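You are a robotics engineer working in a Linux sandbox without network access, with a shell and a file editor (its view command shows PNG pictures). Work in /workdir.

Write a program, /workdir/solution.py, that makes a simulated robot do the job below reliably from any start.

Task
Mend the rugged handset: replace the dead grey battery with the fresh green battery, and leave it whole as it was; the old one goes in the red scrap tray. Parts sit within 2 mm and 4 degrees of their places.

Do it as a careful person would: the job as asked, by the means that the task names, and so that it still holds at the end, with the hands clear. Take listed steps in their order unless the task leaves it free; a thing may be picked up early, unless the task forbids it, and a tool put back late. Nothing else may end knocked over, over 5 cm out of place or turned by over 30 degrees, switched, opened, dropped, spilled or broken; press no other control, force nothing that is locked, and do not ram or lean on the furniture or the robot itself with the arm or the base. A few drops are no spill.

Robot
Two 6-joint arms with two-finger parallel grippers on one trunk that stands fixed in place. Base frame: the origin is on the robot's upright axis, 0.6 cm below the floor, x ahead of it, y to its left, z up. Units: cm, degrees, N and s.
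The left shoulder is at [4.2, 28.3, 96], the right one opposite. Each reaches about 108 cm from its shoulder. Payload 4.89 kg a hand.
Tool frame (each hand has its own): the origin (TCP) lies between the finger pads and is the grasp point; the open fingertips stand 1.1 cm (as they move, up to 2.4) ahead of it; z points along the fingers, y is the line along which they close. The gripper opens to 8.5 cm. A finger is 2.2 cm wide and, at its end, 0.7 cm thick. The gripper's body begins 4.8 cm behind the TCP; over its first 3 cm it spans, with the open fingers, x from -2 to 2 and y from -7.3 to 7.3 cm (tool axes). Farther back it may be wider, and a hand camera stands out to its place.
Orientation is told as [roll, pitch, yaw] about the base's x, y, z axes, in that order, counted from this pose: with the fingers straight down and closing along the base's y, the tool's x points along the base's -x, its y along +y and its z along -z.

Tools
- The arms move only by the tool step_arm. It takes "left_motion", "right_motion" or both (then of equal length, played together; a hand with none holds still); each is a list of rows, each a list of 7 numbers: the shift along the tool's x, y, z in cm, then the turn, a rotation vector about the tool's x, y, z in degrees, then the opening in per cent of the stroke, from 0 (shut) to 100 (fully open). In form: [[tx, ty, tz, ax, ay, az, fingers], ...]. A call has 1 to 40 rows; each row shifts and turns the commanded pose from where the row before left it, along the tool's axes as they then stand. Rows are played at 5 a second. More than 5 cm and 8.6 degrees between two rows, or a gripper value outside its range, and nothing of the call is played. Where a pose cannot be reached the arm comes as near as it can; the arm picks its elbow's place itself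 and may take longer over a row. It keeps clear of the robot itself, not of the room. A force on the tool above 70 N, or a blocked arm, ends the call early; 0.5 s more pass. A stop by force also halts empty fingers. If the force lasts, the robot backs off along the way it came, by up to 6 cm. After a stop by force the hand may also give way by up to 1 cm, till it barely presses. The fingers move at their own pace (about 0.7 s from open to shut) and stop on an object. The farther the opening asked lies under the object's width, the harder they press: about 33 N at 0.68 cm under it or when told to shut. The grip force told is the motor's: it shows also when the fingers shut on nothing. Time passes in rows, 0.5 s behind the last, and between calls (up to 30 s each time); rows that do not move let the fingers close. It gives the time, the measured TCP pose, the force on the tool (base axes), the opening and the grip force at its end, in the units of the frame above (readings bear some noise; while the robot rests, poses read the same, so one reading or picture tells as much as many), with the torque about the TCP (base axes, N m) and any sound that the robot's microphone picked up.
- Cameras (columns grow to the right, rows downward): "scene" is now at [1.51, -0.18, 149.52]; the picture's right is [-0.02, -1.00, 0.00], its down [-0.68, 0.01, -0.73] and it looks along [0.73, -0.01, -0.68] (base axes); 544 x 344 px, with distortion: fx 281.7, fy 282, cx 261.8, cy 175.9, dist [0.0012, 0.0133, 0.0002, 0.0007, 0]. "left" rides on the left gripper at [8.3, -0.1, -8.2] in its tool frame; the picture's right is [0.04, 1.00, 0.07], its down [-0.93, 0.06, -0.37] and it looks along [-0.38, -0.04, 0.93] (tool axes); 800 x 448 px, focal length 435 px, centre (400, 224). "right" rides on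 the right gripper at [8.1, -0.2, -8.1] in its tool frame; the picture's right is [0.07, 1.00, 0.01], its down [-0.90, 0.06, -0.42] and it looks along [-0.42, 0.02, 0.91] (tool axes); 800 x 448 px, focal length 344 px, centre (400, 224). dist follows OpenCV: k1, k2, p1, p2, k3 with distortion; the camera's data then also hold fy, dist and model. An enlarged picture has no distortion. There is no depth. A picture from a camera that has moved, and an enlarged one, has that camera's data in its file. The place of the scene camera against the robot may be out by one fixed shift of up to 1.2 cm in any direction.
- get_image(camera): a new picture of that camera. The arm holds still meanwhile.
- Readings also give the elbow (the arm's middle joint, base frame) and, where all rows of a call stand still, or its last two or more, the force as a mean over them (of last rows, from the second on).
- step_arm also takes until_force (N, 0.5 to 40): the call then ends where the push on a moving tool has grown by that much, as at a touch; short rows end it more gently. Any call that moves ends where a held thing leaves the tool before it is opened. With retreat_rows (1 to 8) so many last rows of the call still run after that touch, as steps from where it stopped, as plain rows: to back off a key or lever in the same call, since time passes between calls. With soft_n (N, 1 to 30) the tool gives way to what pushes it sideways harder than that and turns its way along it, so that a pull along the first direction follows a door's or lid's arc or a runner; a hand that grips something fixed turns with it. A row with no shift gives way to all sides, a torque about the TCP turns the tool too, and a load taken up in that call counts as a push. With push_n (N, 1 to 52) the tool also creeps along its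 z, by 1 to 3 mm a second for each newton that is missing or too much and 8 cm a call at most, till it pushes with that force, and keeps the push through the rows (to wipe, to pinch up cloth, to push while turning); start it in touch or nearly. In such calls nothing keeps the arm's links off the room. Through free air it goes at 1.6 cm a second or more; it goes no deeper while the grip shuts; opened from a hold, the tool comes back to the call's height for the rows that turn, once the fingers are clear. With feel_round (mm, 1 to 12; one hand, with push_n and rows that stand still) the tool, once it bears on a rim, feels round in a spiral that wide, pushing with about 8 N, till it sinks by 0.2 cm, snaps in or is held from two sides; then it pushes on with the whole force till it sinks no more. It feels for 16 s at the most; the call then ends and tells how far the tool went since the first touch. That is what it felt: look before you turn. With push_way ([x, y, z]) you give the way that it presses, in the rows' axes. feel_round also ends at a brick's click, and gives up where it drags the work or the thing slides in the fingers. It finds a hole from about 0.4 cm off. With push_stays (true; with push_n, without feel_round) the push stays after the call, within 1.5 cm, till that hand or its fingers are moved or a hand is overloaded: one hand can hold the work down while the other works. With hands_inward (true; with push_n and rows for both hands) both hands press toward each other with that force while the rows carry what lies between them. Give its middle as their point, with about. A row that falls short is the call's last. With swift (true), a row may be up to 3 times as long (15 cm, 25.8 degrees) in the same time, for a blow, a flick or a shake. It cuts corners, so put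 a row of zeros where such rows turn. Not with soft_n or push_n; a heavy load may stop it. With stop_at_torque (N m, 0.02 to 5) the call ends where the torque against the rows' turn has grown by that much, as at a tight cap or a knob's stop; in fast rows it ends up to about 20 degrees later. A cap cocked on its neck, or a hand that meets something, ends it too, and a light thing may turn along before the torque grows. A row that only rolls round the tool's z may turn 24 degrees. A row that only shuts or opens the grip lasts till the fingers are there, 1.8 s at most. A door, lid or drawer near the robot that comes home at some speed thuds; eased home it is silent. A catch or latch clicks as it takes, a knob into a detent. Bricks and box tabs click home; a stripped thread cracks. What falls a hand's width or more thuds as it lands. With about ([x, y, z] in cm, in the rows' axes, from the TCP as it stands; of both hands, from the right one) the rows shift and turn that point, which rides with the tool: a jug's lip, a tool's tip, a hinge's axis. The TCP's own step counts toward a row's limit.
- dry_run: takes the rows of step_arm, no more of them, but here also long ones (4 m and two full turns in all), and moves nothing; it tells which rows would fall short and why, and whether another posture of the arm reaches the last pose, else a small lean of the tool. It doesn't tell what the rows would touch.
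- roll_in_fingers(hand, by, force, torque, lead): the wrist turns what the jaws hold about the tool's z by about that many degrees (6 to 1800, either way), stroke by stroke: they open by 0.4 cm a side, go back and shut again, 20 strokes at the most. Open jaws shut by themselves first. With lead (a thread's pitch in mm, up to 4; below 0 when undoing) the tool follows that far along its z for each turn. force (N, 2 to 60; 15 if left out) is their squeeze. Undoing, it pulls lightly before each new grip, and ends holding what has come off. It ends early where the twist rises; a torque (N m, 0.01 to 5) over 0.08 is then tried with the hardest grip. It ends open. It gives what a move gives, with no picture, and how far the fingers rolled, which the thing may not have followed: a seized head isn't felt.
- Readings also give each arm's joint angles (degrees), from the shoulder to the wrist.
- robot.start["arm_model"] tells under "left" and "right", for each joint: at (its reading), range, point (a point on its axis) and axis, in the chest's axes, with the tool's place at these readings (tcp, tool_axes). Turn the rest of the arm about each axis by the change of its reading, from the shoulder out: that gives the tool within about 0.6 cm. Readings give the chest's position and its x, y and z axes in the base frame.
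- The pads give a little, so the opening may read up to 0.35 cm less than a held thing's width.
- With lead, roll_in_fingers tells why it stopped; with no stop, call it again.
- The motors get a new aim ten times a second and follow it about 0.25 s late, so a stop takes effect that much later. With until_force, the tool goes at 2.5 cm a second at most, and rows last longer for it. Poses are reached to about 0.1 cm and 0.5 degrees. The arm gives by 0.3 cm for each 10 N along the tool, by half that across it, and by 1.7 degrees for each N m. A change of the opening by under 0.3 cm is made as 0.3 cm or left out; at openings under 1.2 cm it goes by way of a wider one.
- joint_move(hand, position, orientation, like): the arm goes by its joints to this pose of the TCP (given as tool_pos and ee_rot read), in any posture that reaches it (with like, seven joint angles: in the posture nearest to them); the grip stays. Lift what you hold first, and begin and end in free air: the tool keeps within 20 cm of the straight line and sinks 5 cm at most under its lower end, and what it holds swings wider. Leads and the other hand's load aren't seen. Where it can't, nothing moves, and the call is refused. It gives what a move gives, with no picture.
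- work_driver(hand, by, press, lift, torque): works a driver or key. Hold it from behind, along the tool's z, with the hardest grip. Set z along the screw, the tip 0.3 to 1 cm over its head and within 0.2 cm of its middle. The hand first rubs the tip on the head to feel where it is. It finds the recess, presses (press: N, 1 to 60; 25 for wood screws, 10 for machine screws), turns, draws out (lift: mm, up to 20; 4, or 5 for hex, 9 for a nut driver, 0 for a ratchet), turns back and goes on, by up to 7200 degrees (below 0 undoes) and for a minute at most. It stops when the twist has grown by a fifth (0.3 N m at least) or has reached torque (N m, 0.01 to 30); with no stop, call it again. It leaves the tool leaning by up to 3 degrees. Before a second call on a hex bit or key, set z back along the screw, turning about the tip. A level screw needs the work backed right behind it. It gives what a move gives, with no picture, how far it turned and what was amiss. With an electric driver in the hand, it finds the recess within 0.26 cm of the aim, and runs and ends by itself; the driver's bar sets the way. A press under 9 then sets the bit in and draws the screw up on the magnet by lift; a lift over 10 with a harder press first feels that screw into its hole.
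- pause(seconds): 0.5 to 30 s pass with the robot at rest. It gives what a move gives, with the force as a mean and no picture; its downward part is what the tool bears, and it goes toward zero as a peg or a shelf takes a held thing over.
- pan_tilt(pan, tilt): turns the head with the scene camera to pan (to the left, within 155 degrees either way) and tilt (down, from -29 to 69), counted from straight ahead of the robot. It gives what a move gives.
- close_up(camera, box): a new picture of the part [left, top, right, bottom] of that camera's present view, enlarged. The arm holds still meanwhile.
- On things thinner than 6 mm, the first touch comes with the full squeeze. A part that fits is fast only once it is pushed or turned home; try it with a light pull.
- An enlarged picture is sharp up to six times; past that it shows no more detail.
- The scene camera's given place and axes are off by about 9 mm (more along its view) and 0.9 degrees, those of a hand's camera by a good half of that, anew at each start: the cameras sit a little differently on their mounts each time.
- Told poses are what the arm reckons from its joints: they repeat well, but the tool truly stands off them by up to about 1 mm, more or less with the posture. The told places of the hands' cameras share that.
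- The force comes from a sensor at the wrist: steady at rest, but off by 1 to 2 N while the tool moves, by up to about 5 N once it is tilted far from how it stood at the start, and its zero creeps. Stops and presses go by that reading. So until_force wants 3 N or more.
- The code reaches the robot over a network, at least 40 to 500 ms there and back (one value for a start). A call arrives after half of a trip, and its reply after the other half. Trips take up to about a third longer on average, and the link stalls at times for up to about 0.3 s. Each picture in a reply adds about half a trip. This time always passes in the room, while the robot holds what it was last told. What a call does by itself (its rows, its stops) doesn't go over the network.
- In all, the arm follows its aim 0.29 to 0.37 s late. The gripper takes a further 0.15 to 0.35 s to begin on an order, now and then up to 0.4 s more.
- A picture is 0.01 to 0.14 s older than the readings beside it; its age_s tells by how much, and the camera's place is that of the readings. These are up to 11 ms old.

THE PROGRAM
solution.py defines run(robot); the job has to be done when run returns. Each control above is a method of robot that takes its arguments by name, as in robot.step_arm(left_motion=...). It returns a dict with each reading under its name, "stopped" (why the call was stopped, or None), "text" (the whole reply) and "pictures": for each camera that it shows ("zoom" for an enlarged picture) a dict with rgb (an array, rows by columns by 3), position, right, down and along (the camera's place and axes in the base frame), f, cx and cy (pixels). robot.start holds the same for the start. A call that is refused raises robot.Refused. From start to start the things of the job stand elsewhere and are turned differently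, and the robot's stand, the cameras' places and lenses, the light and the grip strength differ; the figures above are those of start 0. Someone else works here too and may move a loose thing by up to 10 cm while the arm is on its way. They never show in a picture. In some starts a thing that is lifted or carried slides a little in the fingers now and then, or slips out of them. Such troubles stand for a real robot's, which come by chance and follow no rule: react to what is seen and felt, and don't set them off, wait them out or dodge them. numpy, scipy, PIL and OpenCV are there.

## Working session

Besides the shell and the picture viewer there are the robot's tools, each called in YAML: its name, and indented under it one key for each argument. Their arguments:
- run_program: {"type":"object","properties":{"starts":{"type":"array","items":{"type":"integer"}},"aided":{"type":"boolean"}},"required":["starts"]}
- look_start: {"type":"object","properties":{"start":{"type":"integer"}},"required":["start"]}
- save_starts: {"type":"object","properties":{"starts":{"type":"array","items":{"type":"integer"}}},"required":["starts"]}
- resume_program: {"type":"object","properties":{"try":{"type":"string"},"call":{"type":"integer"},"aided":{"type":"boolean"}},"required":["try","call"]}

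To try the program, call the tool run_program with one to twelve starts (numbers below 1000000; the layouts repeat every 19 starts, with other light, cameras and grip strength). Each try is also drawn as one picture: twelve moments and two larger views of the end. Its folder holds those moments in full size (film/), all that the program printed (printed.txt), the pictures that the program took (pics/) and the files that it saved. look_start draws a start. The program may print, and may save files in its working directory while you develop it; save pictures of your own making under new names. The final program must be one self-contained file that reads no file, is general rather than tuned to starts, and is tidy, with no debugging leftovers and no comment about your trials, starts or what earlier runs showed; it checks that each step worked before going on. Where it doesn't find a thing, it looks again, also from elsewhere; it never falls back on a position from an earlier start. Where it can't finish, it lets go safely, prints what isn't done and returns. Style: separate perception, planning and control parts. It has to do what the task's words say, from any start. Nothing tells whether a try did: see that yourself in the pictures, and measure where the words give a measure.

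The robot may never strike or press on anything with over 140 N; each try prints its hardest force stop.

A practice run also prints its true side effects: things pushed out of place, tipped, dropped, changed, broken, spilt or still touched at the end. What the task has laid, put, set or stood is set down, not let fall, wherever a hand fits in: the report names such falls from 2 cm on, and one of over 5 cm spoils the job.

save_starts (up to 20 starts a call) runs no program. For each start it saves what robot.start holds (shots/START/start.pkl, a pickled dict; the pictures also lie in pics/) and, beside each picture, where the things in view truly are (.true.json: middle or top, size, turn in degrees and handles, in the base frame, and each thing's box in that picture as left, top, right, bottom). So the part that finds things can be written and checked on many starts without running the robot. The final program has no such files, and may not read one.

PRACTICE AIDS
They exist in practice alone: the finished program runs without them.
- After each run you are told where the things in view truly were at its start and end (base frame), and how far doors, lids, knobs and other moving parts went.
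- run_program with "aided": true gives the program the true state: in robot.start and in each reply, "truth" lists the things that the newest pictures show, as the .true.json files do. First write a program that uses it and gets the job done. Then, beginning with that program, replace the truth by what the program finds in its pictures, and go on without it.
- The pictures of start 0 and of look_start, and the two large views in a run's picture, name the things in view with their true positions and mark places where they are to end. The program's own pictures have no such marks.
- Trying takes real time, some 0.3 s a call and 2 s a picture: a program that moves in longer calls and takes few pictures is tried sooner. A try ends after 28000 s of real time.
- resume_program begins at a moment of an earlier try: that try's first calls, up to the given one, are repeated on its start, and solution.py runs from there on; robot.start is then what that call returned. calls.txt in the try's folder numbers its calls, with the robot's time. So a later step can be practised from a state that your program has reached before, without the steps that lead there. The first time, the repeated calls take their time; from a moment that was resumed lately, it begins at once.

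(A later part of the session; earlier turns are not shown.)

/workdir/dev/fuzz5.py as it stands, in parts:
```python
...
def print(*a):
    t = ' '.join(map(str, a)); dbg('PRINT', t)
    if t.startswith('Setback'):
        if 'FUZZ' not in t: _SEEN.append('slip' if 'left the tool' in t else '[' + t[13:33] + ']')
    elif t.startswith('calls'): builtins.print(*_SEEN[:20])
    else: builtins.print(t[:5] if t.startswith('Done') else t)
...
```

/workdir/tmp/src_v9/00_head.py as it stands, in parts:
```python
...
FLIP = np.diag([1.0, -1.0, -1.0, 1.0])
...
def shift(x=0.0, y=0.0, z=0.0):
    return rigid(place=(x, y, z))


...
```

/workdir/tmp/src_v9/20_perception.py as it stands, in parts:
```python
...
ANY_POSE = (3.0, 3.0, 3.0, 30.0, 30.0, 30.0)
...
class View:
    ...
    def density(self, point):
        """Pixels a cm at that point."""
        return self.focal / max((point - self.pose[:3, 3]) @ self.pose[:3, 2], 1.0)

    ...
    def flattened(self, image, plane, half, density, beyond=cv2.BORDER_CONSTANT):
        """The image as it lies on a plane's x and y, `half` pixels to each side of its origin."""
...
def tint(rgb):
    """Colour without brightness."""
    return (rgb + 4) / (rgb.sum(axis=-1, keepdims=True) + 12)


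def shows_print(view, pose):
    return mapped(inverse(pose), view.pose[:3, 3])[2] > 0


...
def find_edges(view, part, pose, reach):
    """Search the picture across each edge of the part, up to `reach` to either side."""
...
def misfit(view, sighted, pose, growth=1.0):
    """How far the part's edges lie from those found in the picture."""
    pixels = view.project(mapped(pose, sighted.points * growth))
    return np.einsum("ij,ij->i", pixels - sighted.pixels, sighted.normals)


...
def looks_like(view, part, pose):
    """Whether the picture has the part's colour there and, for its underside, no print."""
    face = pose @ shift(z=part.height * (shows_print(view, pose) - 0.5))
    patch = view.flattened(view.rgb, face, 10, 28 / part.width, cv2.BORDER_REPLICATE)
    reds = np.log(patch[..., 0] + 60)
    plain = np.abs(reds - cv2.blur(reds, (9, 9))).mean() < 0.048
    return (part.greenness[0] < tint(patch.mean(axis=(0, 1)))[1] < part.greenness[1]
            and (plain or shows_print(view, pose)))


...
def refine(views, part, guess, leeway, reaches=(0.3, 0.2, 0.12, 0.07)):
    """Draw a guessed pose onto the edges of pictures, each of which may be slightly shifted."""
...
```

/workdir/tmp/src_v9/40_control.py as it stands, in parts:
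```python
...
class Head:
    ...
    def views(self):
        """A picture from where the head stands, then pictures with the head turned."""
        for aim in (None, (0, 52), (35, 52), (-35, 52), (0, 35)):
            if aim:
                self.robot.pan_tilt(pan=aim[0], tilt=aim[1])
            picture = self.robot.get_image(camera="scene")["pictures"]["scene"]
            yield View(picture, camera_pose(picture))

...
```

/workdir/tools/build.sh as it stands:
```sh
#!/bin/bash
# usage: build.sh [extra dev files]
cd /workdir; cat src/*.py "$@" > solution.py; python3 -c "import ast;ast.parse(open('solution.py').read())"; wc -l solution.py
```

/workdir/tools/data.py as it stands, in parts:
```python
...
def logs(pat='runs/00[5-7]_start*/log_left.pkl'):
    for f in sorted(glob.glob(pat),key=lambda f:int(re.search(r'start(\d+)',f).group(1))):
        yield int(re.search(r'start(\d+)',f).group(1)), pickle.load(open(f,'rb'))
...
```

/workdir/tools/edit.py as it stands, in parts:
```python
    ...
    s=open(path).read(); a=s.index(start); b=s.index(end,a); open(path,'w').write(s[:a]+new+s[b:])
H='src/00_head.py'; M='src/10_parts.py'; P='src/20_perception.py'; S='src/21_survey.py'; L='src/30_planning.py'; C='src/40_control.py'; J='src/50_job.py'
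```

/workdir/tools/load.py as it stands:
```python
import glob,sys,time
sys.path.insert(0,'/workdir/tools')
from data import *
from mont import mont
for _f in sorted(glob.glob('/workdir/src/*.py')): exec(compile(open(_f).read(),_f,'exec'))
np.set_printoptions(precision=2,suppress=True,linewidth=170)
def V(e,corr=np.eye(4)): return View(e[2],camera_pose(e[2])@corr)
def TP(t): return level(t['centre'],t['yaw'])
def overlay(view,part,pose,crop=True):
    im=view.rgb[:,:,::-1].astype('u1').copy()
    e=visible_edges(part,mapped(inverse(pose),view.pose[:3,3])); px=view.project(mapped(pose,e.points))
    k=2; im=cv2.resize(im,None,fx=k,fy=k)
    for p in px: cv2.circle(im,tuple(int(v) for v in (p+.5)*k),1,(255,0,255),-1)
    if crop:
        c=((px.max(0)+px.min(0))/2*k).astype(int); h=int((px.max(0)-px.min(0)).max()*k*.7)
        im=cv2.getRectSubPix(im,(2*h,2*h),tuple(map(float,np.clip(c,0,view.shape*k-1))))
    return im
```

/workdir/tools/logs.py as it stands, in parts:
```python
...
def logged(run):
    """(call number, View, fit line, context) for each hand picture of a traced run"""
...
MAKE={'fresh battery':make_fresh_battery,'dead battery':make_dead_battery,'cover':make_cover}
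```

View /workdir/tmp/x.png

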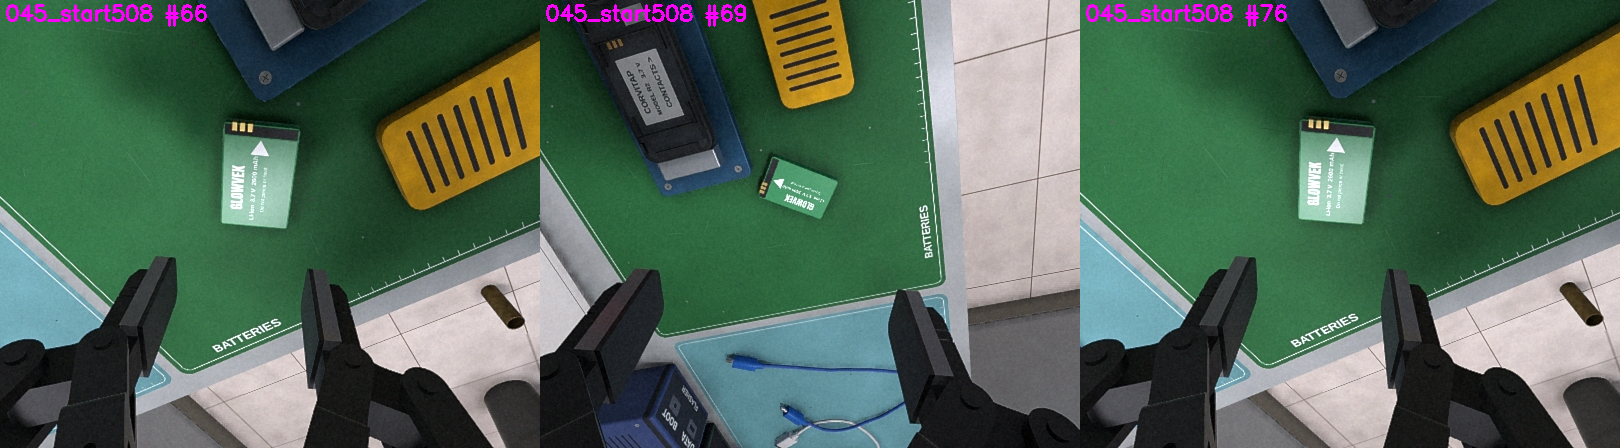

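```bash
cd /workdir && cat tools/logs.py tools/t33.py && cat src/10_parts.py
```

```text
exec(open('/workdir/tools/load.py').read())
import pickle,re,os
def logged(run):
    """(call number, View, fit line, context) for each hand picture of a traced run"""
    vs=pickle.load(open(run+'/views.pkl','rb'))
    pics=[f for f in sorted(glob.glob(run+'/pics/*.png'),key=lambda f:int(os.path.basename(f).split('_')[0])) if re.search('(left|right).png',f) and '/000_' not in f]
    lines=open(run+'/debug.txt').read().split('\n'); k=0; ctx=''; part='cover'; scale=1
    for i,l in enumerate(lines):
        if l.startswith('>'):
            ctx=l.split()[1]
            for n in ('cover','dead battery','fresh battery'):
                if ctx in('confirm','search','take') and n in l: part=n
        m=re.search(r'calibrate.*, ([0-9.]+)\)',l)
        if m: scale=float(m.group(1))
        m=re.match(r'\s+#(\d+) get_image (left|right)',l)
        if m:
            n=int(m.group(1))
            if k>=len(pics): return
            f=pics[k]; k+=1
            nxt=[x for x in lines[i+1:i+6] if 'TRUE' not in x][0]
            pose,tool,fo=vs[n]
            v=View(dict(rgb=cv2.imread(f)[:,:,::-1],f=fo,cx=400,cy=224),pose); v.file=f; v.tool=tool
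            m=re.search(r'fit <\[(.*?)\] h(\S+) t(\S+)> support (\S+)',nxt)
            fit=(level(list(map(float,m.group(1).split())),float(m.group(2))),float(m.group(3)),float(m.group(4))) if m else None
            yield n,v,fit,ctx,part,scale
MAKE={'fresh battery':make_fresh_battery,'dead battery':make_dead_battery,'cover':make_cover}
exec(open('/workdir/tools/logs.py').read())
import collections
res=collections.defaultdict(list)
def measures(view,part,pose):
    """pose shows the underside"""
    face = pose @ shift(z=-part.height/2); density=28/part.width
    patch = view.flattened(view.rgb, face, 10, density, cv2.BORDER_REPLICATE)
    shade = np.log(patch.sum(axis=2) + 30)
    def con(x): return np.abs(x - cv2.blur(x, (9, 9))).mean()
    soft=cv2.GaussianBlur(patch,(0,0),0.7)
    return con(shade), con(np.log(patch.min(axis=2)+30)), con(np.log(soft.min(axis=2)+30)), con(np.log(soft.sum(axis=2)+30)), con(np.log(soft[...,0]+60)), con(np.log(patch[...,0]+60))
for run in sorted(glob.glob('/workdir/runs/0[23]*')):
    if not os.path.exists(run+'/views.pkl'): continue
    cnt=collections.Counter()
    for n,v,fit,ctx,part,scale in logged(run):
        if not fit or ctx!='confirm': continue
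        P=MAKE[part](scale)
        if fit[1]>176: res[part,'under'].append(measures(v,P,fit[0]@FLIP))
        elif fit[1]<3 and cnt[part]<4: cnt[part]+=1; res[part,'print'].append(measures(v,P,fit[0]@FLIP))
        elif (run[-11:],n) in (('037_start77',130),('038_start87',158)):
            f=max((refine([v],P,nudged(fit[0],(0,0,0,r,s*(180-fit[1]),0))@FLIP,ANY_POSE) for s in(1,-1) for r in (-15,-8,0,8,15)),key=lambda f:f.support)
            print(run,n,f.support,measures(v,P,f.pose), refine([v],P,f.pose@FLIP,ANY_POSE).support)
np.set_printoptions(precision=3)
for k in sorted(res): print(k,len(res[k]),np.percentile(res[k],[0,2,50,98,100],axis=0).T)
# ======================================================================================
# The parts, at their nominal size
# ======================================================================================

Mark = namedtuple("Mark", "outline colour crisp")
Edges = namedtuple("Edges", "points tangents outward contrast weight")


def oblong(x0, x1, y0, y1, radius=0.0):
    """The outline of a rectangle with rounded corners, anticlockwise."""
    centres = [(x1 - radius, y1 - radius), (x0 + radius, y1 - radius),
               (x0 + radius, y0 + radius), (x1 - radius, y0 + radius)]
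    arc = np.linspace(0, np.pi / 2, 7 if radius else 1)
    return np.array([(x + radius * np.cos(a), y + radius * np.sin(a))
                     for k, (x, y) in enumerate(centres) for a in arc + k * np.pi / 2])


def disc(x, y, radius):
    return oblong(x - radius, x + radius, y - radius, y + radius, radius)


def walk(outline, spacing):
    """Evenly spaced points of an outline, clear of its corners, and their tangents."""
    loop = np.vstack([outline, outline[:1]])
    run = np.r_[0, np.cumsum(np.linalg.norm(np.diff(loop, axis=0), axis=1) + 1e-9)]
    stations = np.arange(spacing / 2, run[-1], spacing)
    before, points, after = (
        np.column_stack([np.interp((stations + d) % run[-1], run, side) for side in loop.T])
        for d in (-0.05, 0.0, 0.05))
    smooth = np.linalg.norm(after - before, axis=1) > 0.0975
    return points[smooth], unit(after - before)[smooth]


class Part:
    """A slab with rounded corners, with marks on its top face and a plain underside.
    `greenness` is the range of green's share in its colour, under any light."""

    def __init__(self, name, size, corner, colour, greenness, marks, scale):
        self.name, self.greenness = name, greenness
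        self.size = np.array(size) * scale
        self.length, self.width, self.height = self.size
        self.colour = np.array(colour, float)
        self.marks = [m._replace(outline=np.float32(m.outline) * scale) for m in marks]
        self.outline = oblong(-self.length / 2, self.length / 2,
                              -self.width / 2, self.width / 2, corner * scale)
        self.rim = self._edges(*walk(self.outline, self.length / 36), (0, 0, 0), 0.6)
        self.corners = self._corner_edges()
        self.print = Edges(*map(np.concatenate, zip(
            *(self._mark_edges(mark) for mark in self.marks if mark.crisp))))

    def box(self, pose):
        return Box(pose, self.size)

    def colour_at(self, point):
        for mark in reversed(self.marks):
            if cv2.pointPolygonTest(np.float32(mark.outline), tuple(point), False) >= 0:
                return mark.colour
        return self.colour

    def _edges(self, points, tangents, contrast, weight):
        count = len(points)
        tangents = np.c_[tangents, np.zeros(count)]
        return Edges(np.c_[points, np.full(count, self.height / 2)], tangents,
                     np.cross(tangents, UP), np.broadcast_to(contrast, (count, 3)),
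                     np.full(count, weight))

    def _corner_edges(self):
        heights = np.linspace(-0.3, 0.3, 5) * self.height
        points = np.array([(*corner, z) for corner, z in product(self.outline[3::7], heights)])
        return Edges(points, np.tile(UP, (20, 1)), unit(np.sign(points) * (1, 1, 0)),
                     np.zeros((20, 3)), np.full(20, 0.6))

    def _mark_edges(self, mark):
        points, tangents = walk(mark.outline, self.length / 55)
        outward = tangents[:, ::-1] * (1, -1)
        inside, outside = (np.array([self.colour_at(p) for p in points + d * outward], float)
                           for d in (-0.03, 0.03))
        shown = (inside == mark.colour).all(axis=1) & (inside != outside).any(axis=1)
        shown &= (np.abs(points) < self.size[:2] / 2 - 0.05).all(axis=1)
        return self._edges(points[shown], tangents[shown], unit(outside - inside)[shown], 1.0)

    def wireframe(self):
        """Points on the twelve edges of its box, their tangents, and the normals of their faces."""
        rows = []
        for axis, count in enumerate((6, 4, 1)):
            along, first, second = np.roll(np.eye(3), -axis, axis=0)
            for share, a, b in product((np.arange(count) + 0.5) / count - 0.5, (-1, 1), (-1, 1)):
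                point = (share * along + (a * first + b * second) / 2) * self.size
                rows.append((point, along, a * first, b * second))
        return np.array(rows).transpose(1, 0, 2)

    def drawing(self, density):
        """The top face at so many pixels a cm; columns run along x and rows along y."""
        fine = 8
        shape = 2 * np.round((self.size[:2] / 2 - 0.15) * density - 0.5).astype(int) + 1
        canvas = np.full((shape[1] * fine, shape[0] * fine, 3), self.colour, np.float32)
        for mark in self.marks:
            pixels = (mark.outline * density + shape / 2) * fine - 0.5
            cv2.fillPoly(canvas, [np.round(pixels).astype(np.int32)], mark.colour)
        small = cv2.resize(canvas, tuple(shape), interpolation=cv2.INTER_AREA)
        return cv2.GaussianBlur(small, (0, 0), 0.6)


def make_cover(scale):
    dark = (45, 45, 45)
    marks = [Mark(oblong(x - 0.14, x + 0.14, -2.0, 2.0, 0.13), dark, True)
             for x in np.linspace(-5.2, -0.4, 7)]
    marks.append(Mark(oblong(3.72, 5.49, -0.88, 0.88), dark, True))
    return Part("cover", (13.2, 5.6, 1.2), 1.1, (205, 155, 35), (0.32, 0.52), marks, scale)


def make_battery(name, body, greenness, ink, blemishes, scale):
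    def lettering(share, *bounds):
        return Mark(oblong(*bounds), tuple(np.add(body, share * np.subtract(ink, body))), False)

    marks = [lettering(0.65, -1.95, 0.71, 0.77, 1.45), lettering(0.4, -2.55, 1.32, 0.08, 0.33),
             lettering(0.25, -1.97, 0.74, -0.47, -0.27), *blemishes,
             Mark([(1.4, 0.5), (1.4, -0.5), (2.2, 0.0)], ink, True),
             Mark(oblong(2.36, 2.92, -1.9, 1.9), (40, 40, 42), True)]
    marks += [Mark(oblong(2.59, 3.0, y - 0.13, y + 0.13), (165, 130, 55), True)
              for y in (0.6, 1.0, 1.4)]
    return Part(name, (6.0, 4.0, 0.95), 0.2, body, greenness, marks, scale)


def make_fresh_battery(scale):
    return make_battery("fresh battery", (50, 140, 70), (0.368, 1.0), (220, 220, 220), [], scale)


def make_dead_battery(scale):
    stain = (150, 105, 55)
    blemishes = [Mark(disc(-1.1, -0.9, 0.8), stain, True), Mark(disc(-1.8, -0.4, 0.6), stain, True),
                 Mark(oblong(-0.64, 1.22, -1.63, -0.75), (165, 75, 70), False)]
    return make_battery("dead battery", (140, 140, 140), (0.28, 0.376), (45, 45, 45),
                        blemishes, scale)


# In the frame of the fitted cover: the middle of the battery, the height of the mat, and the
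# vice with the open handset as blocks (x from, x to, half width, top).
BAY_MIDDLE = (-1.2, 0.0, -0.125)
MAT_LEVEL = -3.8
VICE_BLOCKS = [(-10.2, 10.2, 4.2, -2.8), (-8.4, 8.4, 2.4, -0.8), (8.4, 11.6, 0.8, -0.8),
               (-6.6, 6.6, 2.8, -0.6), (3.8, 5.4, 0.8, 0.6), (-6.3, -3.0, 2.5, -0.3),
               (0.5, 6.3, 2.5, -0.3)]

COVER_AREA = 85.0       # of yellow that the cover shows from above, in square cm
BACKDROP_LEAN = 28.0    # of the leaflet, back from the vertical
TRAY_SIZE, TRAY_WALL = np.array([9.6, 12.5, 2.5]), 0.35
```

```bash
cd /workdir && cat src/50_job.py
```

```text
# ======================================================================================
# The job
# ======================================================================================

class Job:
    """The steps of the repair. Each does only what is left of it to do, so that all of them can
    be gone through again after a setback."""

    ATTEMPTS = 16

    def __init__(self, robot):
        self.head = Head(robot)
        self.arms = [Arm(robot, side) for side in ("left", "right")]
        self.tried = []     # the arms with which a survey has been begun
        self.setbacks = (Setback, robot.Refused)
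        self.bench = self.hand = None
        self.bay_seen = False
        self.steps = {"find the handset, the fresh battery and the scrap tray": self.survey,
                      "take the cover off": self.remove_cover,
                      "put the dead battery in the scrap tray": self.scrap_dead_battery,
                      "lay the fresh battery in the handset": self.fit_fresh_battery,
                      "put the cover back on": self.refit_cover}
        self.done = set()

    def work(self):
        for attempt in range(self.ATTEMPTS):
            try:
                if attempt and self.hand:
                    self.hand.recover()
                for name, step in self.steps.items():
                    self.done.discard(name)
                    step()
                    self.done.add(name)
                return
            except self.setbacks as setback:
                print(f"Setback: {setback}")
        raise Stuck("too many setbacks")

    def spot_handset(self):
        """The scene camera's overview of the bench, and the cover's pose if it had nominal size."""
        cover = make_cover(1.0)
        for view in self.head.views():
            for place in cover_candidates(view)[:4]:
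                zoom = self.head.close_up(view, place, 16)
                pose = locate(zoom, cover, depth_planes(zoom, place, 0.24), 4)
                if pose is not None and tilt_of(pose) < 15:
                    return self.head.close_up(view, pose[:3, 3], 50), laid_flat(pose)
        raise Stuck("the handset is nowhere to be seen")

    @staticmethod
    def measure_handset(arm, rough):
        """Calibrate the hand's camera on the fitted cover; returns the cover's pose and scale."""
        cover, pose, own = rough.cover, rough.home, heading_of(rough.home)
        side = np.sign(wrapped(own - rough.front))
        views, poses = [], []
        for heading, height in ((rough.front, 25), (rough.front - 60 * side, 10),
                                (rough.front + 20 * side, 9), (own, 16), (own, 8)):
            arm.sweep_to(viewpoint(pose[:3, 3], heading, height))
            view = arm.view()
            spread, radius = (0.16, 4) if views else (0.32, 10)
            pose = locate(view, cover, [pose, *depth_planes(view, pose[:3, 3], spread)], radius)
            if pose is None:
                raise Setback("the hand's camera did not find the cover")
            views.append(view)
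            poses.append(pose)
        correction, home, scale = calibrate(views, cover, poses)
        cover = make_cover(scale)
        rise = arm.touch_top(cover, home, 2.1) - cover.height / 2 - home[2, 3]
        arm.mount = arm.mount @ inverse(view.pose) @ raised(view.pose, rise) @ correction
        arm.move(raised(arm.pose, 2))
        return raised(home, rise), scale

    def map_bench(self):
        """Find the handset, choose the arm that suits its place, and measure it with that arm."""
        for arm in self.arms:
            arm.park()
            arm.grip(STROKE)
        overview, spotted = self.spot_handset()
        rough = Bench(overview, spotted, 1.0)
        arm = min(self.arms, key=lambda one: one.reach.strain(rough) + 50 * self.tried.count(one))
        self.tried.append(arm)
        home, scale = self.measure_handset(arm, rough)
        overview.align(spotted[:3, 3], home[:3, 3])
        self.bench = Bench(overview, home, scale)
        self.hand = Hand(arm, self.bench)

    def survey(self):
        if self.bench is None:
            self.map_bench()
        if self.bench.fresh not in self.bench.places:
            self.hand.search(self.bench.fresh)
        if self.bench.tray is None:
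            self.hand.search_tray()

    def remove_cover(self):
        bench, hand = self.bench, self.hand
        if bench.places[bench.cover][2, 3] > bench.mat.height + bench.cover.height:
            hand.pick(bench.cover)
            hand.pull_loose()
            hand.lay_aside()

    def scrap_dead_battery(self):
        bench, hand = self.bench, self.hand
        if bench.in_tray(bench.dead):
            return
        grasp = hand.approach(bench.dead)
        if not self.bay_seen and distance(bench.places[bench.dead], bench.bay) < 0.6:
            bench.bay = laid_flat(bench.places[bench.dead])
        self.bay_seen = True
        hand.take(bench.dead, grasp)
        hand.pull_loose()
        hand.lay_in_tray()
        if not bench.in_tray(bench.dead):
            raise Setback("the dead battery does not lie in the scrap tray")

    def fit_fresh_battery(self):
        bench, hand = self.bench, self.hand

        def seated():
            return near(bench.places[bench.fresh], bench.bay, 0.25, 2.5)

        if seated():
            hand.inspect(bench.fresh)
        if not seated():
            hand.pick_square(bench.fresh)
            hand.insert(bench.bay, 0.15)
        if not seated():
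            raise Setback("the fresh battery does not lie flat in its bay")

    def refit_cover(self):
        bench, hand = self.bench, self.hand
        hand.pick_square(bench.cover)
        hand.insert(bench.home, 0.28)
        hand.press_home(bench.cover, bench.home)
        if not near(bench.places[bench.cover], bench.home, 0.2, 2.5):
            raise Setback("the cover does not sit as it did")

    def leave(self):
        """Set down what is still held, and lift the hand clear of the bench."""
        hand = self.hand
        try:
            if hand and hand.holding():
                hand.arm.feel(raised(hand.arm.pose, -15), 0.3)
                hand.let_go()
            for arm in [hand.arm] if hand else self.arms:
                arm.park()
        except self.setbacks as setback:
            print(f"The hand did not get all the way back: {setback}")


def run(robot):
    job = Job(robot)
    try:
        job.work()
        print("Done: the handset is whole with the fresh battery, and the dead one is in the tray.")
    except Exception as reason:
        undone = "; ".join(name for name in job.steps if name not in job.done)
        print(f"Stopped: {reason}. Not done: {undone}.")
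    job.leave()
```

```bash
cd /workdir && grep -n -A4 -E '#(66|69|76) get_image' runs/045_start508/debug.txt | cut -c1-200; cat > tools/t34.py <<'E'
exec(open('/workdir/tools/logs.py').read())
run='/workdir/runs/045_start508'
rows=list(logged(run))
good=[r for r in rows if r[0]==69][0]
P=MAKE['fresh battery'](good[5]); pose0=good[2][0]
for n,v,fit,ctx,part,scale in rows:
    if 60<n<140:
        f=refine([v],P,pose0,ANY_POSE)
        face = f.pose @ shift(z=P.height/2)
        patch = v.flattened(v.rgb, face, 10, 28 / P.width, cv2.BORDER_REPLICATE)
        s=find_edges(v,P,f.pose,0.07)
        if s is None: continue
        e=misfit(v,s,f.pose)
        close=(np.abs(e) < max(0.03, 0.7 / v.density(f.pose[:3, 3]))) & (s.weight > 0)
        print(n,ctx,round(f.support,2),patch.mean(axis=(0,1)).round(),tint(patch.mean(axis=(0,1))).round(3),close.mean().round(2))
E
python3 tools/t34.py
```

```text
161:   #66 get_image left
162-  fit None support 0.09 of 4
163-> search fresh battery
164-   #67 118.3 l 2  [68.06, 13.05, 84.56] [0.2, 0.3, 87.1] F [0.2, -0.2, 0.4] w 8.51 j7 100.7
165-   #68 121.9 l 13  [64.44, 10.61, 94.3] [-0.1, 0.0, 13.7] F [0.2, 0.1, 0.2] w 8.51 j7 30.3
166:   #69 get_image left
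167-   #70 125.5 l 12  [65.97, 14.56, 94.27] [0.0, 0.1, -56.4] F [0.0, -0.4, 0.0] w 8.51 j7 -43.5
168-   #71 get_image left
169-   #72 129.2 l 12  [70.13, 14.44, 94.32] [-0.2, 0.1, -126.6] F [-0.5, 0.5, 0.2] w 8.51 j7 -114.3
170-   #73 get_image left
--
177:   #76 get_image left
178-  fit None support 0.16 of 4
179-> search fresh battery
180-   #77 147.9 l 2  [67.85, 13.08, 85.0] [0.0, 0.1, 87.0] F [0.5, 0.3, 0.4] w 8.51 j7 100.7
181-   #78 151.5 l 13  [64.23, 10.77, 94.29] [-0.2, -0.4, 13.7] F [0.4, 0.5, 0.1] w 8.51 j7 30.2Traceback (most recent call last):
  File "/workdir/tools/t34.py", line 5, in <module>
    P=MAKE['fresh battery'](good[5]); pose0=good[2][0]
                                            ~~~~~~~^^^
TypeError: 'NoneType' object is not subscriptable
```

```bash
cd /workdir && sed -n 168,177p runs/045_start508/debug.txt | cut -c1-200; sed -i 's/^good=.*/good=[r for r in rows if 66<r[0]<76 and r[2]][-1]/' tools/t34.py && python3 tools/t34.py
```

```text
   #71 get_image left
   #72 129.2 l 12  [70.13, 14.44, 94.32] [-0.2, 0.1, -126.6] F [-0.5, 0.5, 0.2] w 8.51 j7 -114.3
   #73 get_image left
  fit <[67.75 11.64 74.76] h-93.2 t1.2> support 0.70 of 13
  < confirm False cpu 7.8
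  < choose_grasp Grasp(<[0.   0.   1.87] h0.0 t180.0> w4.01 4) cpu 0.0
   #74 138.5 l 2  [70.13, 14.44, 94.31] [-0.2, 0.1, -126.5] F [-0.4, 0.4, 0.1] w 5.02 j7 -114.2
   #75 145.6 l 30  [67.83, 13.08, 85.0] [0.0, 0.1, 87.0] F [0.5, 0.3, 0.6] w 5.02 j7 100.7
> confirm fresh battery
   #76 get_image left
66 confirm 0.0 [166. 202. 186.] [0.3  0.36 0.34] 0.91
69 search 0.87 [112. 175. 140.] [0.26 0.41 0.33] 0.87
71 search 0.85 [111. 180. 142.] [0.26 0.41 0.33] 0.86
73 search 0.68 [ 91. 148. 117.] [0.26 0.41 0.33] 0.68
76 confirm 0.0 [170. 207. 190.] [0.3  0.36 0.34] 0.9
79 search 0.88 [121. 188. 151.] [0.27 0.41 0.33] 0.88
81 search 0.86 [108. 175. 138.] [0.26 0.41 0.33] 0.86
83 search 0.7 [ 92. 149. 118.] [0.26 0.41 0.33] 0.7
86 confirm 0.0 [149. 184. 168.] [0.3  0.37 0.34] 0.91
89 search 0.86 [124. 191. 153.] [0.27 0.41 0.33] 0.87
91 search 0.87 [108. 176. 138.] [0.26 0.41 0.33] 0.87
93 search 0.74 [ 88. 143. 113.] [0.26 0.41 0.33] 0.76
96 confirm 0.0 [163. 198. 182.] [0.3  0.36 0.34] 0.89
99 search 0.88 [120. 185. 149.] [0.27 0.41 0.33] 0.88
101 search 0.87 [105. 171. 134.] [0.26 0.41 0.33] 0.88
103 search 0.78 [ 90. 144. 114.] [0.26 0.41 0.33] 0.78
106 confirm 0.0 [158. 193. 177.] [0.3  0.37 0.34] 0.93
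109 search 0.88 [124. 190. 153.] [0.27 0.41 0.33] 0.88
111 search 0.86 [107. 174. 137.] [0.26 0.41 0.33] 0.86
113 search 0.75 [ 90. 145. 115.] [0.26 0.41 0.33] 0.75
116 confirm 0.0 [163. 199. 183.] [0.3  0.37 0.34] 0.9
119 search 0.87 [114. 178. 142.] [0.26 0.41 0.33] 0.87
121 search 0.87 [100. 163. 128.] [0.26 0.41 0.33] 0.86
123 search 0.76 [ 94. 151. 120.] [0.26 0.41 0.33] 0.76
126 confirm 0.0 [162. 198. 182.] [0.3  0.36 0.34] 0.92
129 search 0.88 [110. 173. 138.] [0.26 0.41 0.33] 0.88
131 search 0.87 [103. 170. 133.] [0.26 0.42 0.33] 0.86
133 search 0.75 [ 90. 146. 115.] [0.26 0.41 0.33] 0.75
137 confirm 0.89 [ 96. 156. 123.] [0.26 0.41 0.33] 0.89
139 confirm 0.78 [ 81. 132. 104.] [0.26 0.41 0.33] 0.78
```

```bash
cd /workdir && cat > tools/t35.py <<'E'
exec(open('/workdir/tools/logs.py').read())
import collections
res=collections.defaultdict(list)
def col(v,P,pose):
    face = pose @ shift(z=P.height*(shows_print(v,pose)-0.5))
    return v.flattened(v.rgb, face, 10, 28 / P.width, cv2.BORDER_REPLICATE).mean(axis=(0,1))
for run in sorted(glob.glob('/workdir/runs/0[234]*')):
    if not os.path.exists(run+'/views.pkl'): continue
    cnt=collections.Counter()
    try:
      for n,v,fit,ctx,part,scale in logged(run):
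        if not fit or ctx!='confirm': continue
        if fit[1]>176: pose=fit[0]@FLIP
        elif fit[1]<3: pose=fit[0]
        else: continue
        P=MAKE[part](scale)
        res[part].append((run[-13:],n,col(v,P,pose),fit[1]>90))
    except Exception as e: print(run,e)
pickle.dump(dict(res),open('/workdir/tmp/cols.pkl','wb'))
print({k:len(v) for k,v in res.items()})
E
timeout 560 python3 tools/t35.py; cat > tools/t36.py <<'E'
import pickle,numpy as np
np.set_printoptions(precision=3,suppress=True,linewidth=150)
res=pickle.load(open('/workdir/tmp/cols.pkl','rb'))
glare=np.array([[166,202,186.],[170,207,190],[149,184,168]])
ms={'share':lambda c:(c[:,1]+4)/(c.sum(1)+12)}
for cap in (250,300,350):
    ms['cap%d'%cap]=lambda c,cap=cap:1/3+(c[:,1]-c.mean(1))/np.minimum(c.sum(1)+12,cap)
ms['G-R']=lambda c:c[:,1]-c[:,0]
ms['G-R/cap']=lambda c:(c[:,1]-c[:,0])/np.minimum(c.mean(1)+4,100)
ms['sum']=lambda c:c.sum(1)
for name,m in ms.items():
    print(name,'glare',m(glare))
    for k in res:
        c=np.array([r[2] for r in res[k]])
        print('   ',k,np.percentile(m(c),[0,0.5,2,50,98,99.5,100]))
E
python3 tools/t36.py
```

```text
{'cover': 1565, 'dead battery': 533, 'fresh battery': 922}
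share glare [0.364 0.364 0.366]
    cover [0.341 0.346 0.365 0.398 0.437 0.459 0.464]
    dead battery [0.31  0.311 0.313 0.332 0.346 0.349 0.352]
    fresh battery [0.368 0.379 0.387 0.433 0.491 0.534 0.553]
cap250 glare [0.403 0.405 0.401]
    cover [0.343 0.347 0.37  0.414 0.493 0.518 0.545]
    dead battery [0.296 0.303 0.306 0.331 0.352 0.36  0.364]
    fresh battery [0.404 0.406 0.412 0.456 0.55  0.595 0.627]
cap300 glare [0.391 0.393 0.39 ]
    cover [0.342 0.346 0.366 0.405 0.467 0.487 0.51 ]
    dead battery [0.302 0.308 0.311 0.331 0.349 0.356 0.359]
    fresh battery [0.393 0.4   0.406 0.44  0.516 0.552 0.578]
cap350 glare [0.383 0.385 0.382]
    cover [0.341 0.346 0.365 0.4   0.448 0.465 0.485]
    dead battery [0.306 0.31  0.313 0.331 0.347 0.353 0.355]
    fresh battery [0.385 0.392 0.4   0.435 0.5   0.534 0.553]
G-R glare [36. 37. 35.]
    cover [-61.637 -54.268 -49.645 -28.672  -9.686  -5.249  -3.236]
    dead battery [-34.089 -30.237 -24.64   -9.948   4.535  12.371  15.119]
    fresh battery [ 22.011  22.528  27.27   52.144  92.12  108.084 133.121]
G-R/cap glare [0.36 0.37 0.35]
    cover [-0.616 -0.568 -0.526 -0.302 -0.101 -0.07  -0.039]
    dead battery [-0.341 -0.302 -0.25  -0.106  0.048  0.124  0.151]
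    fresh battery [0.223 0.28  0.335 0.57  0.941 1.105 1.331]
sum glare [554. 567. 501.]
    cover [129.032 144.631 160.628 308.302 455.309 502.606 564.669]
    dead battery [143.713 168.447 188.14  321.873 498.526 530.581 601.274]
    fresh battery [120.501 151.61  172.75  293.301 480.502 539.486 595.756]
```

```bash
cd /workdir && python3 - <<'E'
p='src/20_perception.py'; s=open(p).read()
old='''    return (part.greenness[0] < tint(patch.mean(axis=(0, 1)))[1] < part.greenness[1]
'''
new='''    glare = max(patch.mean() - 100, 0)
    return (part.greenness[0] < tint(patch.mean(axis=(0, 1)) - glare)[1] < part.greenness[1]
'''
assert s.count(old)==1; open(p,'w').write(s.replace(old,new))
p='src/10_parts.py'; s=open(p).read()
assert s.count('(0.32, 0.52)')==1; open(p,'w').write(s.replace('(0.32, 0.52)','(0.32, 0.57)'))
E
awk 'length>100' src/*.py; grep -n greenness src/*.py | cut -c1-150; tools/build.sh && python3 tools/t34.py | grep confirm; cat src/40_control.py
```

```text
src/10_parts.py:36:    `greenness` is the range of green's share in its colour, under any light."""
src/10_parts.py:38:    def __init__(self, name, size, corner, colour, greenness, marks, scale):
src/10_parts.py:39:        self.name, self.greenness = name, greenness
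src/10_parts.py:112:def make_battery(name, body, greenness, ink, blemishes, scale):
src/10_parts.py:122:    return Part(name, (6.0, 4.0, 0.95), 0.2, body, greenness, marks, scale)
src/20_perception.py:272:    return (part.greenness[0] < tint(patch.mean(axis=(0, 1)) - glare)[1] < part.greenness[1]
1660 solution.py
66 confirm 0.91 [166. 202. 186.] [0.3  0.36 0.34] 0.91
76 confirm 0.9 [170. 207. 190.] [0.3  0.36 0.34] 0.9
86 confirm 0.91 [149. 184. 168.] [0.3  0.37 0.34] 0.91
96 confirm 0.89 [163. 198. 182.] [0.3  0.36 0.34] 0.89
106 confirm 0.93 [158. 193. 177.] [0.3  0.37 0.34] 0.93
116 confirm 0.89 [163. 199. 183.] [0.3  0.37 0.34] 0.9
126 confirm 0.92 [162. 198. 182.] [0.3  0.36 0.34] 0.92
137 confirm 0.89 [ 96. 156. 123.] [0.26 0.41 0.33] 0.89
139 confirm 0.78 [ 81. 132. 104.] [0.26 0.41 0.33] 0.78
# ======================================================================================
# Control
# ======================================================================================

FINGERS_DOWN = np.diag([-1.0, 1.0, -1.0])
MAX_ROWS, MAX_ROW_TURN = 40, 8.4
TOUCH_FORCE, MAX_PRESS = 5.0, 52.0


class Head:
    """The scene camera."""

    def __init__(self, robot):
        self.robot = robot

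    def views(self):
        """A picture from where the head stands, then pictures with the head turned."""
        for aim in (None, (0, 52), (35, 52), (-35, 52), (0, 35)):
            if aim:
                self.robot.pan_tilt(pan=aim[0], tilt=aim[1])
            picture = self.robot.get_image(camera="scene")["pictures"]["scene"]
            yield View(picture, camera_pose(picture))

    def close_up(self, view, place, radius):
        half = np.minimum(radius * view.density(place) / view.shape[0], 0.5) * view.shape
        middle = np.clip(view.project(place), half, view.shape - half)
        box = [int(edge) for edge in (*(middle - half), *(middle + half))]
        picture = self.robot.close_up(camera="scene", box=box)["pictures"]["zoom"]
        return View(picture, camera_pose(picture))


class Arm:
    """One arm with its gripper and its camera. Every move starts from the measured pose."""

    def __init__(self, robot, side):
        self.robot, self.side = robot, side
        self.reach = Reach(robot.start, side)
        self.mount = np.eye(4)
        self._read(robot.start)
        self.opening = STROKE

    def _read(self, reply):
        turn = Rotation.from_euler("xyz", reply[f"{self.side}_ee_rot"], degrees=True)
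        self.pose = rigid(turn.as_matrix() @ FINGERS_DOWN, reply[f"{self.side}_tool_pos"])
        self.width = reply[f"{self.side}_gripper_width"]
        self.push = reply[f"{self.side}_force"][2]
        self.stopped, self.report = reply["stopped"], reply["text"]

    def _play(self, steps, **options):
        rows = [[*map(float, step), float(100 * self.opening / STROKE)] for step in steps]
        for first in range(0, len(rows), MAX_ROWS):
            options[f"{self.side}_motion"] = rows[first:first + MAX_ROWS]
            self._read(self.robot.step_arm(**options))
            if self.stopped:
                break

    def _steps(self, waypoints, pace):
        steps = []
        for start, goal in zip([self.pose, *waypoints], waypoints):
            way = inverse(start) @ goal
            turn = spin_vector(way)
            count = int(max(distance(start, goal) / pace, np.linalg.norm(turn) / MAX_ROW_TURN)) + 1
            steps += [np.r_[spin(-turn * k / count) @ way[:3, 3], turn] / count
                      for k in range(count)]
        return steps

    def move(self, *waypoints, pace=4.5):
        self._play([*self._steps(waypoints, pace), np.zeros(6)])
        if self.stopped or not near(self.pose, waypoints[-1], 2.0, 5):
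            raise Setback(self.stopped or "the arm fell short of its goal")

    def sweep_to(self, goal):
        """Go straight through free air, as near to the goal as the arm reaches."""
        self.move(*self.reach.blend(self.pose, self.reach.drawn_in(goal))[1:])

    def feel(self, goal, pace):
        """Move toward the goal; True if a touch ended the move."""
        self._play(self._steps([goal], pace), until_force=TOUCH_FORCE)
        return bool(self.stopped)

    def grip(self, opening):
        if abs(opening - self.opening) > 0.01:
            self.opening = opening
            self._play(np.zeros((2, 6)))

    def park(self):
        """Go up and back, out of the scene camera's sight and the other arm's way."""
        shoulder = self.reach.shoulder
        self.sweep_to(raised(self.pose, max(shoulder[2] + 20 - self.pose[2, 3], 0)))
        self.sweep_to(rigid(FINGERS_DOWN, shoulder * (1, 1.1, 1) + (24, 0, 42)))

    def view(self):
        picture = self.robot.get_image(camera=self.side)["pictures"][self.side]
        return View(picture, camera_pose(picture) @ self.mount)

    def touch_top(self, part, pose, doubt):
        """Touch the middle of a level part with shut fingers; returns the height of its top."""
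        contact = raised(pose, part.height / 2 + tip_reach(0)) @ FLIP
        self.grip(0)
        self.move(raised(contact, doubt))
        if not self.feel(raised(contact, -doubt), 0.11):
            raise Setback(f"the {part.name} was not felt where it was seen")
        return self.pose[2, 3] - tip_reach(0)


class Hand:
    """Finds, takes, carries and sets down parts with one arm, and checks each of these."""

    def __init__(self, arm, bench):
        self.arm, self.bench = arm, bench
        self.load = self.grasp = None
        self.aim = None     # the tool's pose for the grip that is under way

    def travel(self, goal):
        """Go to the goal or, where things are close under it, to a pose above it."""
        body = hand_points(self.arm.width)
        if self.load:
            body = np.concatenate([body, self.load.box(self.grasp.hold).points()])
        way = self.bench.route(self.arm.reach.blend(self.arm.pose, goal), body, self.load)
        self.arm.move(way[0], *way, pace=3.0 if self.load else 4.5)

    # ---- Finding

    def stations(self, last):
        """Places to look at: where a thing was last known to be, then all over the mat."""
        mat = self.bench.mat
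        if last is not None:
            yield np.r_[last[:2, 3], mat.height]
        for x, y in ((0, 0), (0, -16), (18, -16), (18, 2), (-20, 2), (-20, -16), (-36, -6)):
            yield mapped(mat.plane, (x, y, 0))

    def look_round(self, place):
        """Pictures of a place from high above it, from three sides."""
        self.arm.grip(STROKE)
        for turn in (70, 0, -70):
            with suppress(Setback):
                self.travel(self.arm.reach.drawn_in(viewpoint(place, self.bench.front + turn, 20)))
            yield self.arm.view()

    def note(self, part, pose):
        """Keep a pose that a picture gave, if the part can lie there."""
        if pose is None or not -0.7 < pose[2, 3] - self.bench.mat.height < 8:
            return False
        sunk = self.bench.mat.height - 0.2 - part.box(pose).points()[:, 2].min()
        self.bench.places[part] = raised(pose, max(sunk, 0))
        return True

    def search(self, part):
        possible = partial(self.bench.bears, part)
        for place in self.stations(self.bench.places.get(part)):
            if self.note(part, locate_fallen(list(self.look_round(place)), part, place, possible)):
                return
        raise Stuck(f"the {part.name} is nowhere to be seen")

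    def search_tray(self):
        for place in self.stations(self.bench.tray):
            for view in self.look_round(place):
                self.bench.tray = locate_tray(view, self.bench.mat.height)
                if self.bench.tray is not None:
                    return
        raise Stuck("the scrap tray is nowhere to be seen")

    def confirm(self, part):
        """Look at a part that should be in view; True if it lies about where it was expected."""
        expected = self.bench.places[part]
        if self.note(part, relocate(self.arm.view(), part, expected)):
            return near(self.bench.places[part], expected, 1.5, 8)
        self.search(part)
        return False

    def inspect(self, part):
        """Take a close look at a part that lies level."""
        self.arm.grip(STROKE)
        self.travel(backed_off(raised(self.bench.places[part], 2) @ FLIP, 8))
        self.confirm(part)

    # ---- Taking

    def push_clear(self, part, start, end):
        """Push a part out of a tight place with the flat side of the shut fingers."""
        self.bench.failed_grips.clear()
        self.arm.grip(0)
        self.travel(raised(start, 7))
        if self.arm.feel(start, 0.4) or self.arm.feel(end, 0.5):
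            self.bench.jams.append(self.arm.pose)
        self.withdraw()
        self.search(part)

    def choose_grasp(self, part, favourite=None):
        bench, reach = self.bench, self.arm.reach
        grasp = plan_grasp(bench, reach, part, bench.places[part], favourite)
        push = (grasp is None or len(bench.failed_grips) >= 2) and plan_push(bench, reach, part)
        if push:
            self.push_clear(part, *push)
            raise Setback(f"the {part.name} had to be pushed clear")
        if grasp is None:
            raise Stuck(f"the {part.name} is out of reach")
        return grasp

    def approach(self, part):
        """Bring the open fingers close over a part, following it if it has been moved."""
        grasp = self.choose_grasp(part)
        for attempt in range(7):
            tool = inverse(grasp.hold)
            self.aim = self.bench.places[part] @ tool
            self.arm.grip(grasp.width + FINGER_PLAY)
            self.travel(backed_off(self.aim, 8))
            steady = self.confirm(part)
            better = self.choose_grasp(part, grasp)
            if steady and (attempt > 2 or near(better.hold, grasp.hold, 0.01, 1)):
                self.arm.move(self.bench.places[part] @ tool @ shift(z=-2.5), pace=1.5)
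                if self.confirm(part):
                    return grasp
                better = self.choose_grasp(part)
            grasp = better
        raise Setback(f"the {part.name} is not where it was seen")

    def take(self, part, grasp):
        """Grip the part as deep as may be: feel for what it lies on, and shut just above that."""
        arm = self.arm
        tool = self.bench.places[part] @ inverse(grasp.hold)
        spare = tip_reach(grasp.width) - tip_reach(arm.opening) + TIP_GAP
        if arm.feel(tool @ shift(z=-1.4), 0.4) or arm.feel(tool @ shift(z=spare + 0.4), 0.14):
            felt = arm.pose @ shift(z=-spare)
            if (inverse(felt) @ tool)[2, 3] > 0.4:
                raise Setback(f"the fingers did not get down beside the {part.name}")
            tool = felt
        arm.move(tool)
        arm.grip(0)
        if abs(arm.width - grasp.width) > 0.3:
            arm.grip(grasp.width + FINGER_PLAY)
            raise Setback(f"the fingers did not close on the {part.name}")
        self.load, self.grasp, self.aim = part, grasp, None
        self.bench.failed_grips.clear()

    def holding(self):
        return self.load is not None and abs(self.arm.width - self.grasp.width) < 0.45

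    def load_pose(self):
        return self.arm.pose @ self.grasp.hold

    def check_load(self):
        """See how the part sits in the fingers; returns its pose."""
        pose = None
        if self.holding():
            pose = locate_held(self.arm.view(), self.load, self.load_pose())
        if pose is None:
            raise Setback(f"the {self.load.name} has slipped")
        self.grasp = self.grasp._replace(hold=inverse(self.arm.pose) @ pose)
        return pose

    def pick(self, part):
        self.take(part, self.approach(part))

    def pick_square(self, part):
        """Take a part as the handset needs it, after laying it out afresh if need be."""
        for _ in range(5):
            self.pick(part)
            if self.grasp.grade == SQUARE:
                return
            self.lay_aside()
        raise Setback(f"the {part.name} cannot be taken squarely")

    def pull_loose(self):
        """Draw the gripped part straight up, out of its catches."""
        arm, start = self.arm, self.arm.pose
        arm.move(raised(start, 1.7), pace=0.2)
        if distance(arm.pose, start) < 1.0:
            name = self.load.name
            self.let_go()
            raise Setback(f"the {name} did not come loose")

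    # ---- Setting down

    def carry(self, spot):
        self.travel(spot @ inverse(self.grasp.hold))

    def lower(self, spot, tolerance):
        """Lower the held part until it rests; if that is not at the spot, lift it again."""
        for height, pace in ((1.4, 0.5), (0.7, 0.2), (-0.7, 0.1)):
            self.check_load()
            if self.arm.feel(raised(spot, height) @ inverse(self.grasp.hold), pace):
                if self.check_load()[2, 3] - spot[2, 3] < tolerance:
                    return True
                break
        self.arm.move(raised(self.arm.pose, 1.8))
        return False

    def let_go(self):
        self.bench.places[self.load] = self.load_pose()
        self.load = None
        self.arm.grip(self.grasp.width + FINGER_PLAY)
        self.withdraw()

    def withdraw(self):
        arm = self.arm
        arm.move(arm.pose @ shift(z=-2.5), arm.reach.drawn_in(backed_off(arm.pose, 8)), pace=2)

    def lay_aside(self):
        """Set the held part down on a free place of the mat."""
        part = self.load
        spot = plan_spot(self.bench, self.arm.reach, part, self.grasp, self.load_pose())
        try:
            self.carry(spot)
            if not self.lower(spot, 1.2 if self.grasp.grade == TIPPING else 0.4):
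                raise Setback(f"something lies where the {part.name} was to go")
        except Setback:
            self.bench.blocked_spots.append(spot)
            raise
        self.let_go()
        self.confirm(part)

    def lay_in_tray(self):
        """Set the held part down in the scrap tray, following the tray if it has been moved."""
        bench, part = self.bench, self.load

        def spot():
            return plan_tray_spot(bench, self.arm.reach, part, self.grasp, self.load_pose())

        for _ in range(4):
            self.carry(raised(spot(), TRAY_SIZE[2] + 0.7))
            expected, bench.tray = bench.tray, locate_tray(self.arm.view(), bench.mat.height)
            steady = bench.tray is not None and distance(bench.tray, expected) < 1.0
            if steady or bench.tray is None:
                break
        if not (steady and self.lower(spot(), 0.5)):
            bench.tray = None
            raise Setback("the scrap tray is not where it was seen")
        self.let_go()
        bench.places[part] = laid_flat(bench.places[part])
        self.confirm(part)

    def insert(self, seat, tolerance):
        """Lay the held part into its seat on the handset; where it rides up, try close by."""
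        part = self.load
        self.carry(seat)
        self.check_load()
        if self.grasp.hold[2, 3] + part.height / 2 < tip_reach(self.grasp.width) - 0.08:
            raise Setback(f"the fingertips stand out below the {part.name}")
        for x, y in ((0, 0), (0, 0), (0.12, 0), (-0.12, 0), (0, 0.12), (0, -0.12)):
            if self.lower(seat @ shift(x, y), tolerance):
                self.let_go()
                self.confirm(part)
                return
        raise Setback(f"the {part.name} did not go into its seat")

    def press_home(self, part, seat):
        """Press on a part, a little harder each time, until it is heard to snap in."""
        arm = self.arm
        arm.touch_top(part, seat, 0.8)
        for _ in range(14):
            if "snap" in arm.report or arm.push > MAX_PRESS:
                break
            arm.move(raised(arm.pose, -0.2))
        snapped = "snap" in arm.report
        arm.move(raised(arm.pose, 2.5))
        if not snapped and arm.touch_top(part, seat, 0.8) > seat[2, 3] + part.height / 2 + 0.08:
            raise Setback(f"the {part.name} did not snap in")
        self.withdraw()
        arm.grip(STROKE)
        self.confirm(part)

    def recover(self):
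        """End with an empty hand, clear of the work, and with its last load found."""
        if self.aim is not None:
            self.bench.failed_grips.append(self.aim)
            self.aim = None
        if self.holding():
            self.lay_aside()
            return
        lost, self.load = self.load, None
        if lost:
            self.bench.places[lost] = self.load_pose()
        with suppress(Setback):
            self.withdraw()
        if lost:
            self.search(lost)
```

```bash
cd /workdir && tools/build.sh && cp -r src tmp/src_v10 && cp solution.py tmp/final_v10.py && python3 -c "import ast;ast.parse(open('solution.py').read())" && grep -n -E "open\(|pickle|truth|debug|imwrite" solution.py
```

```text
1660 solution.py
```

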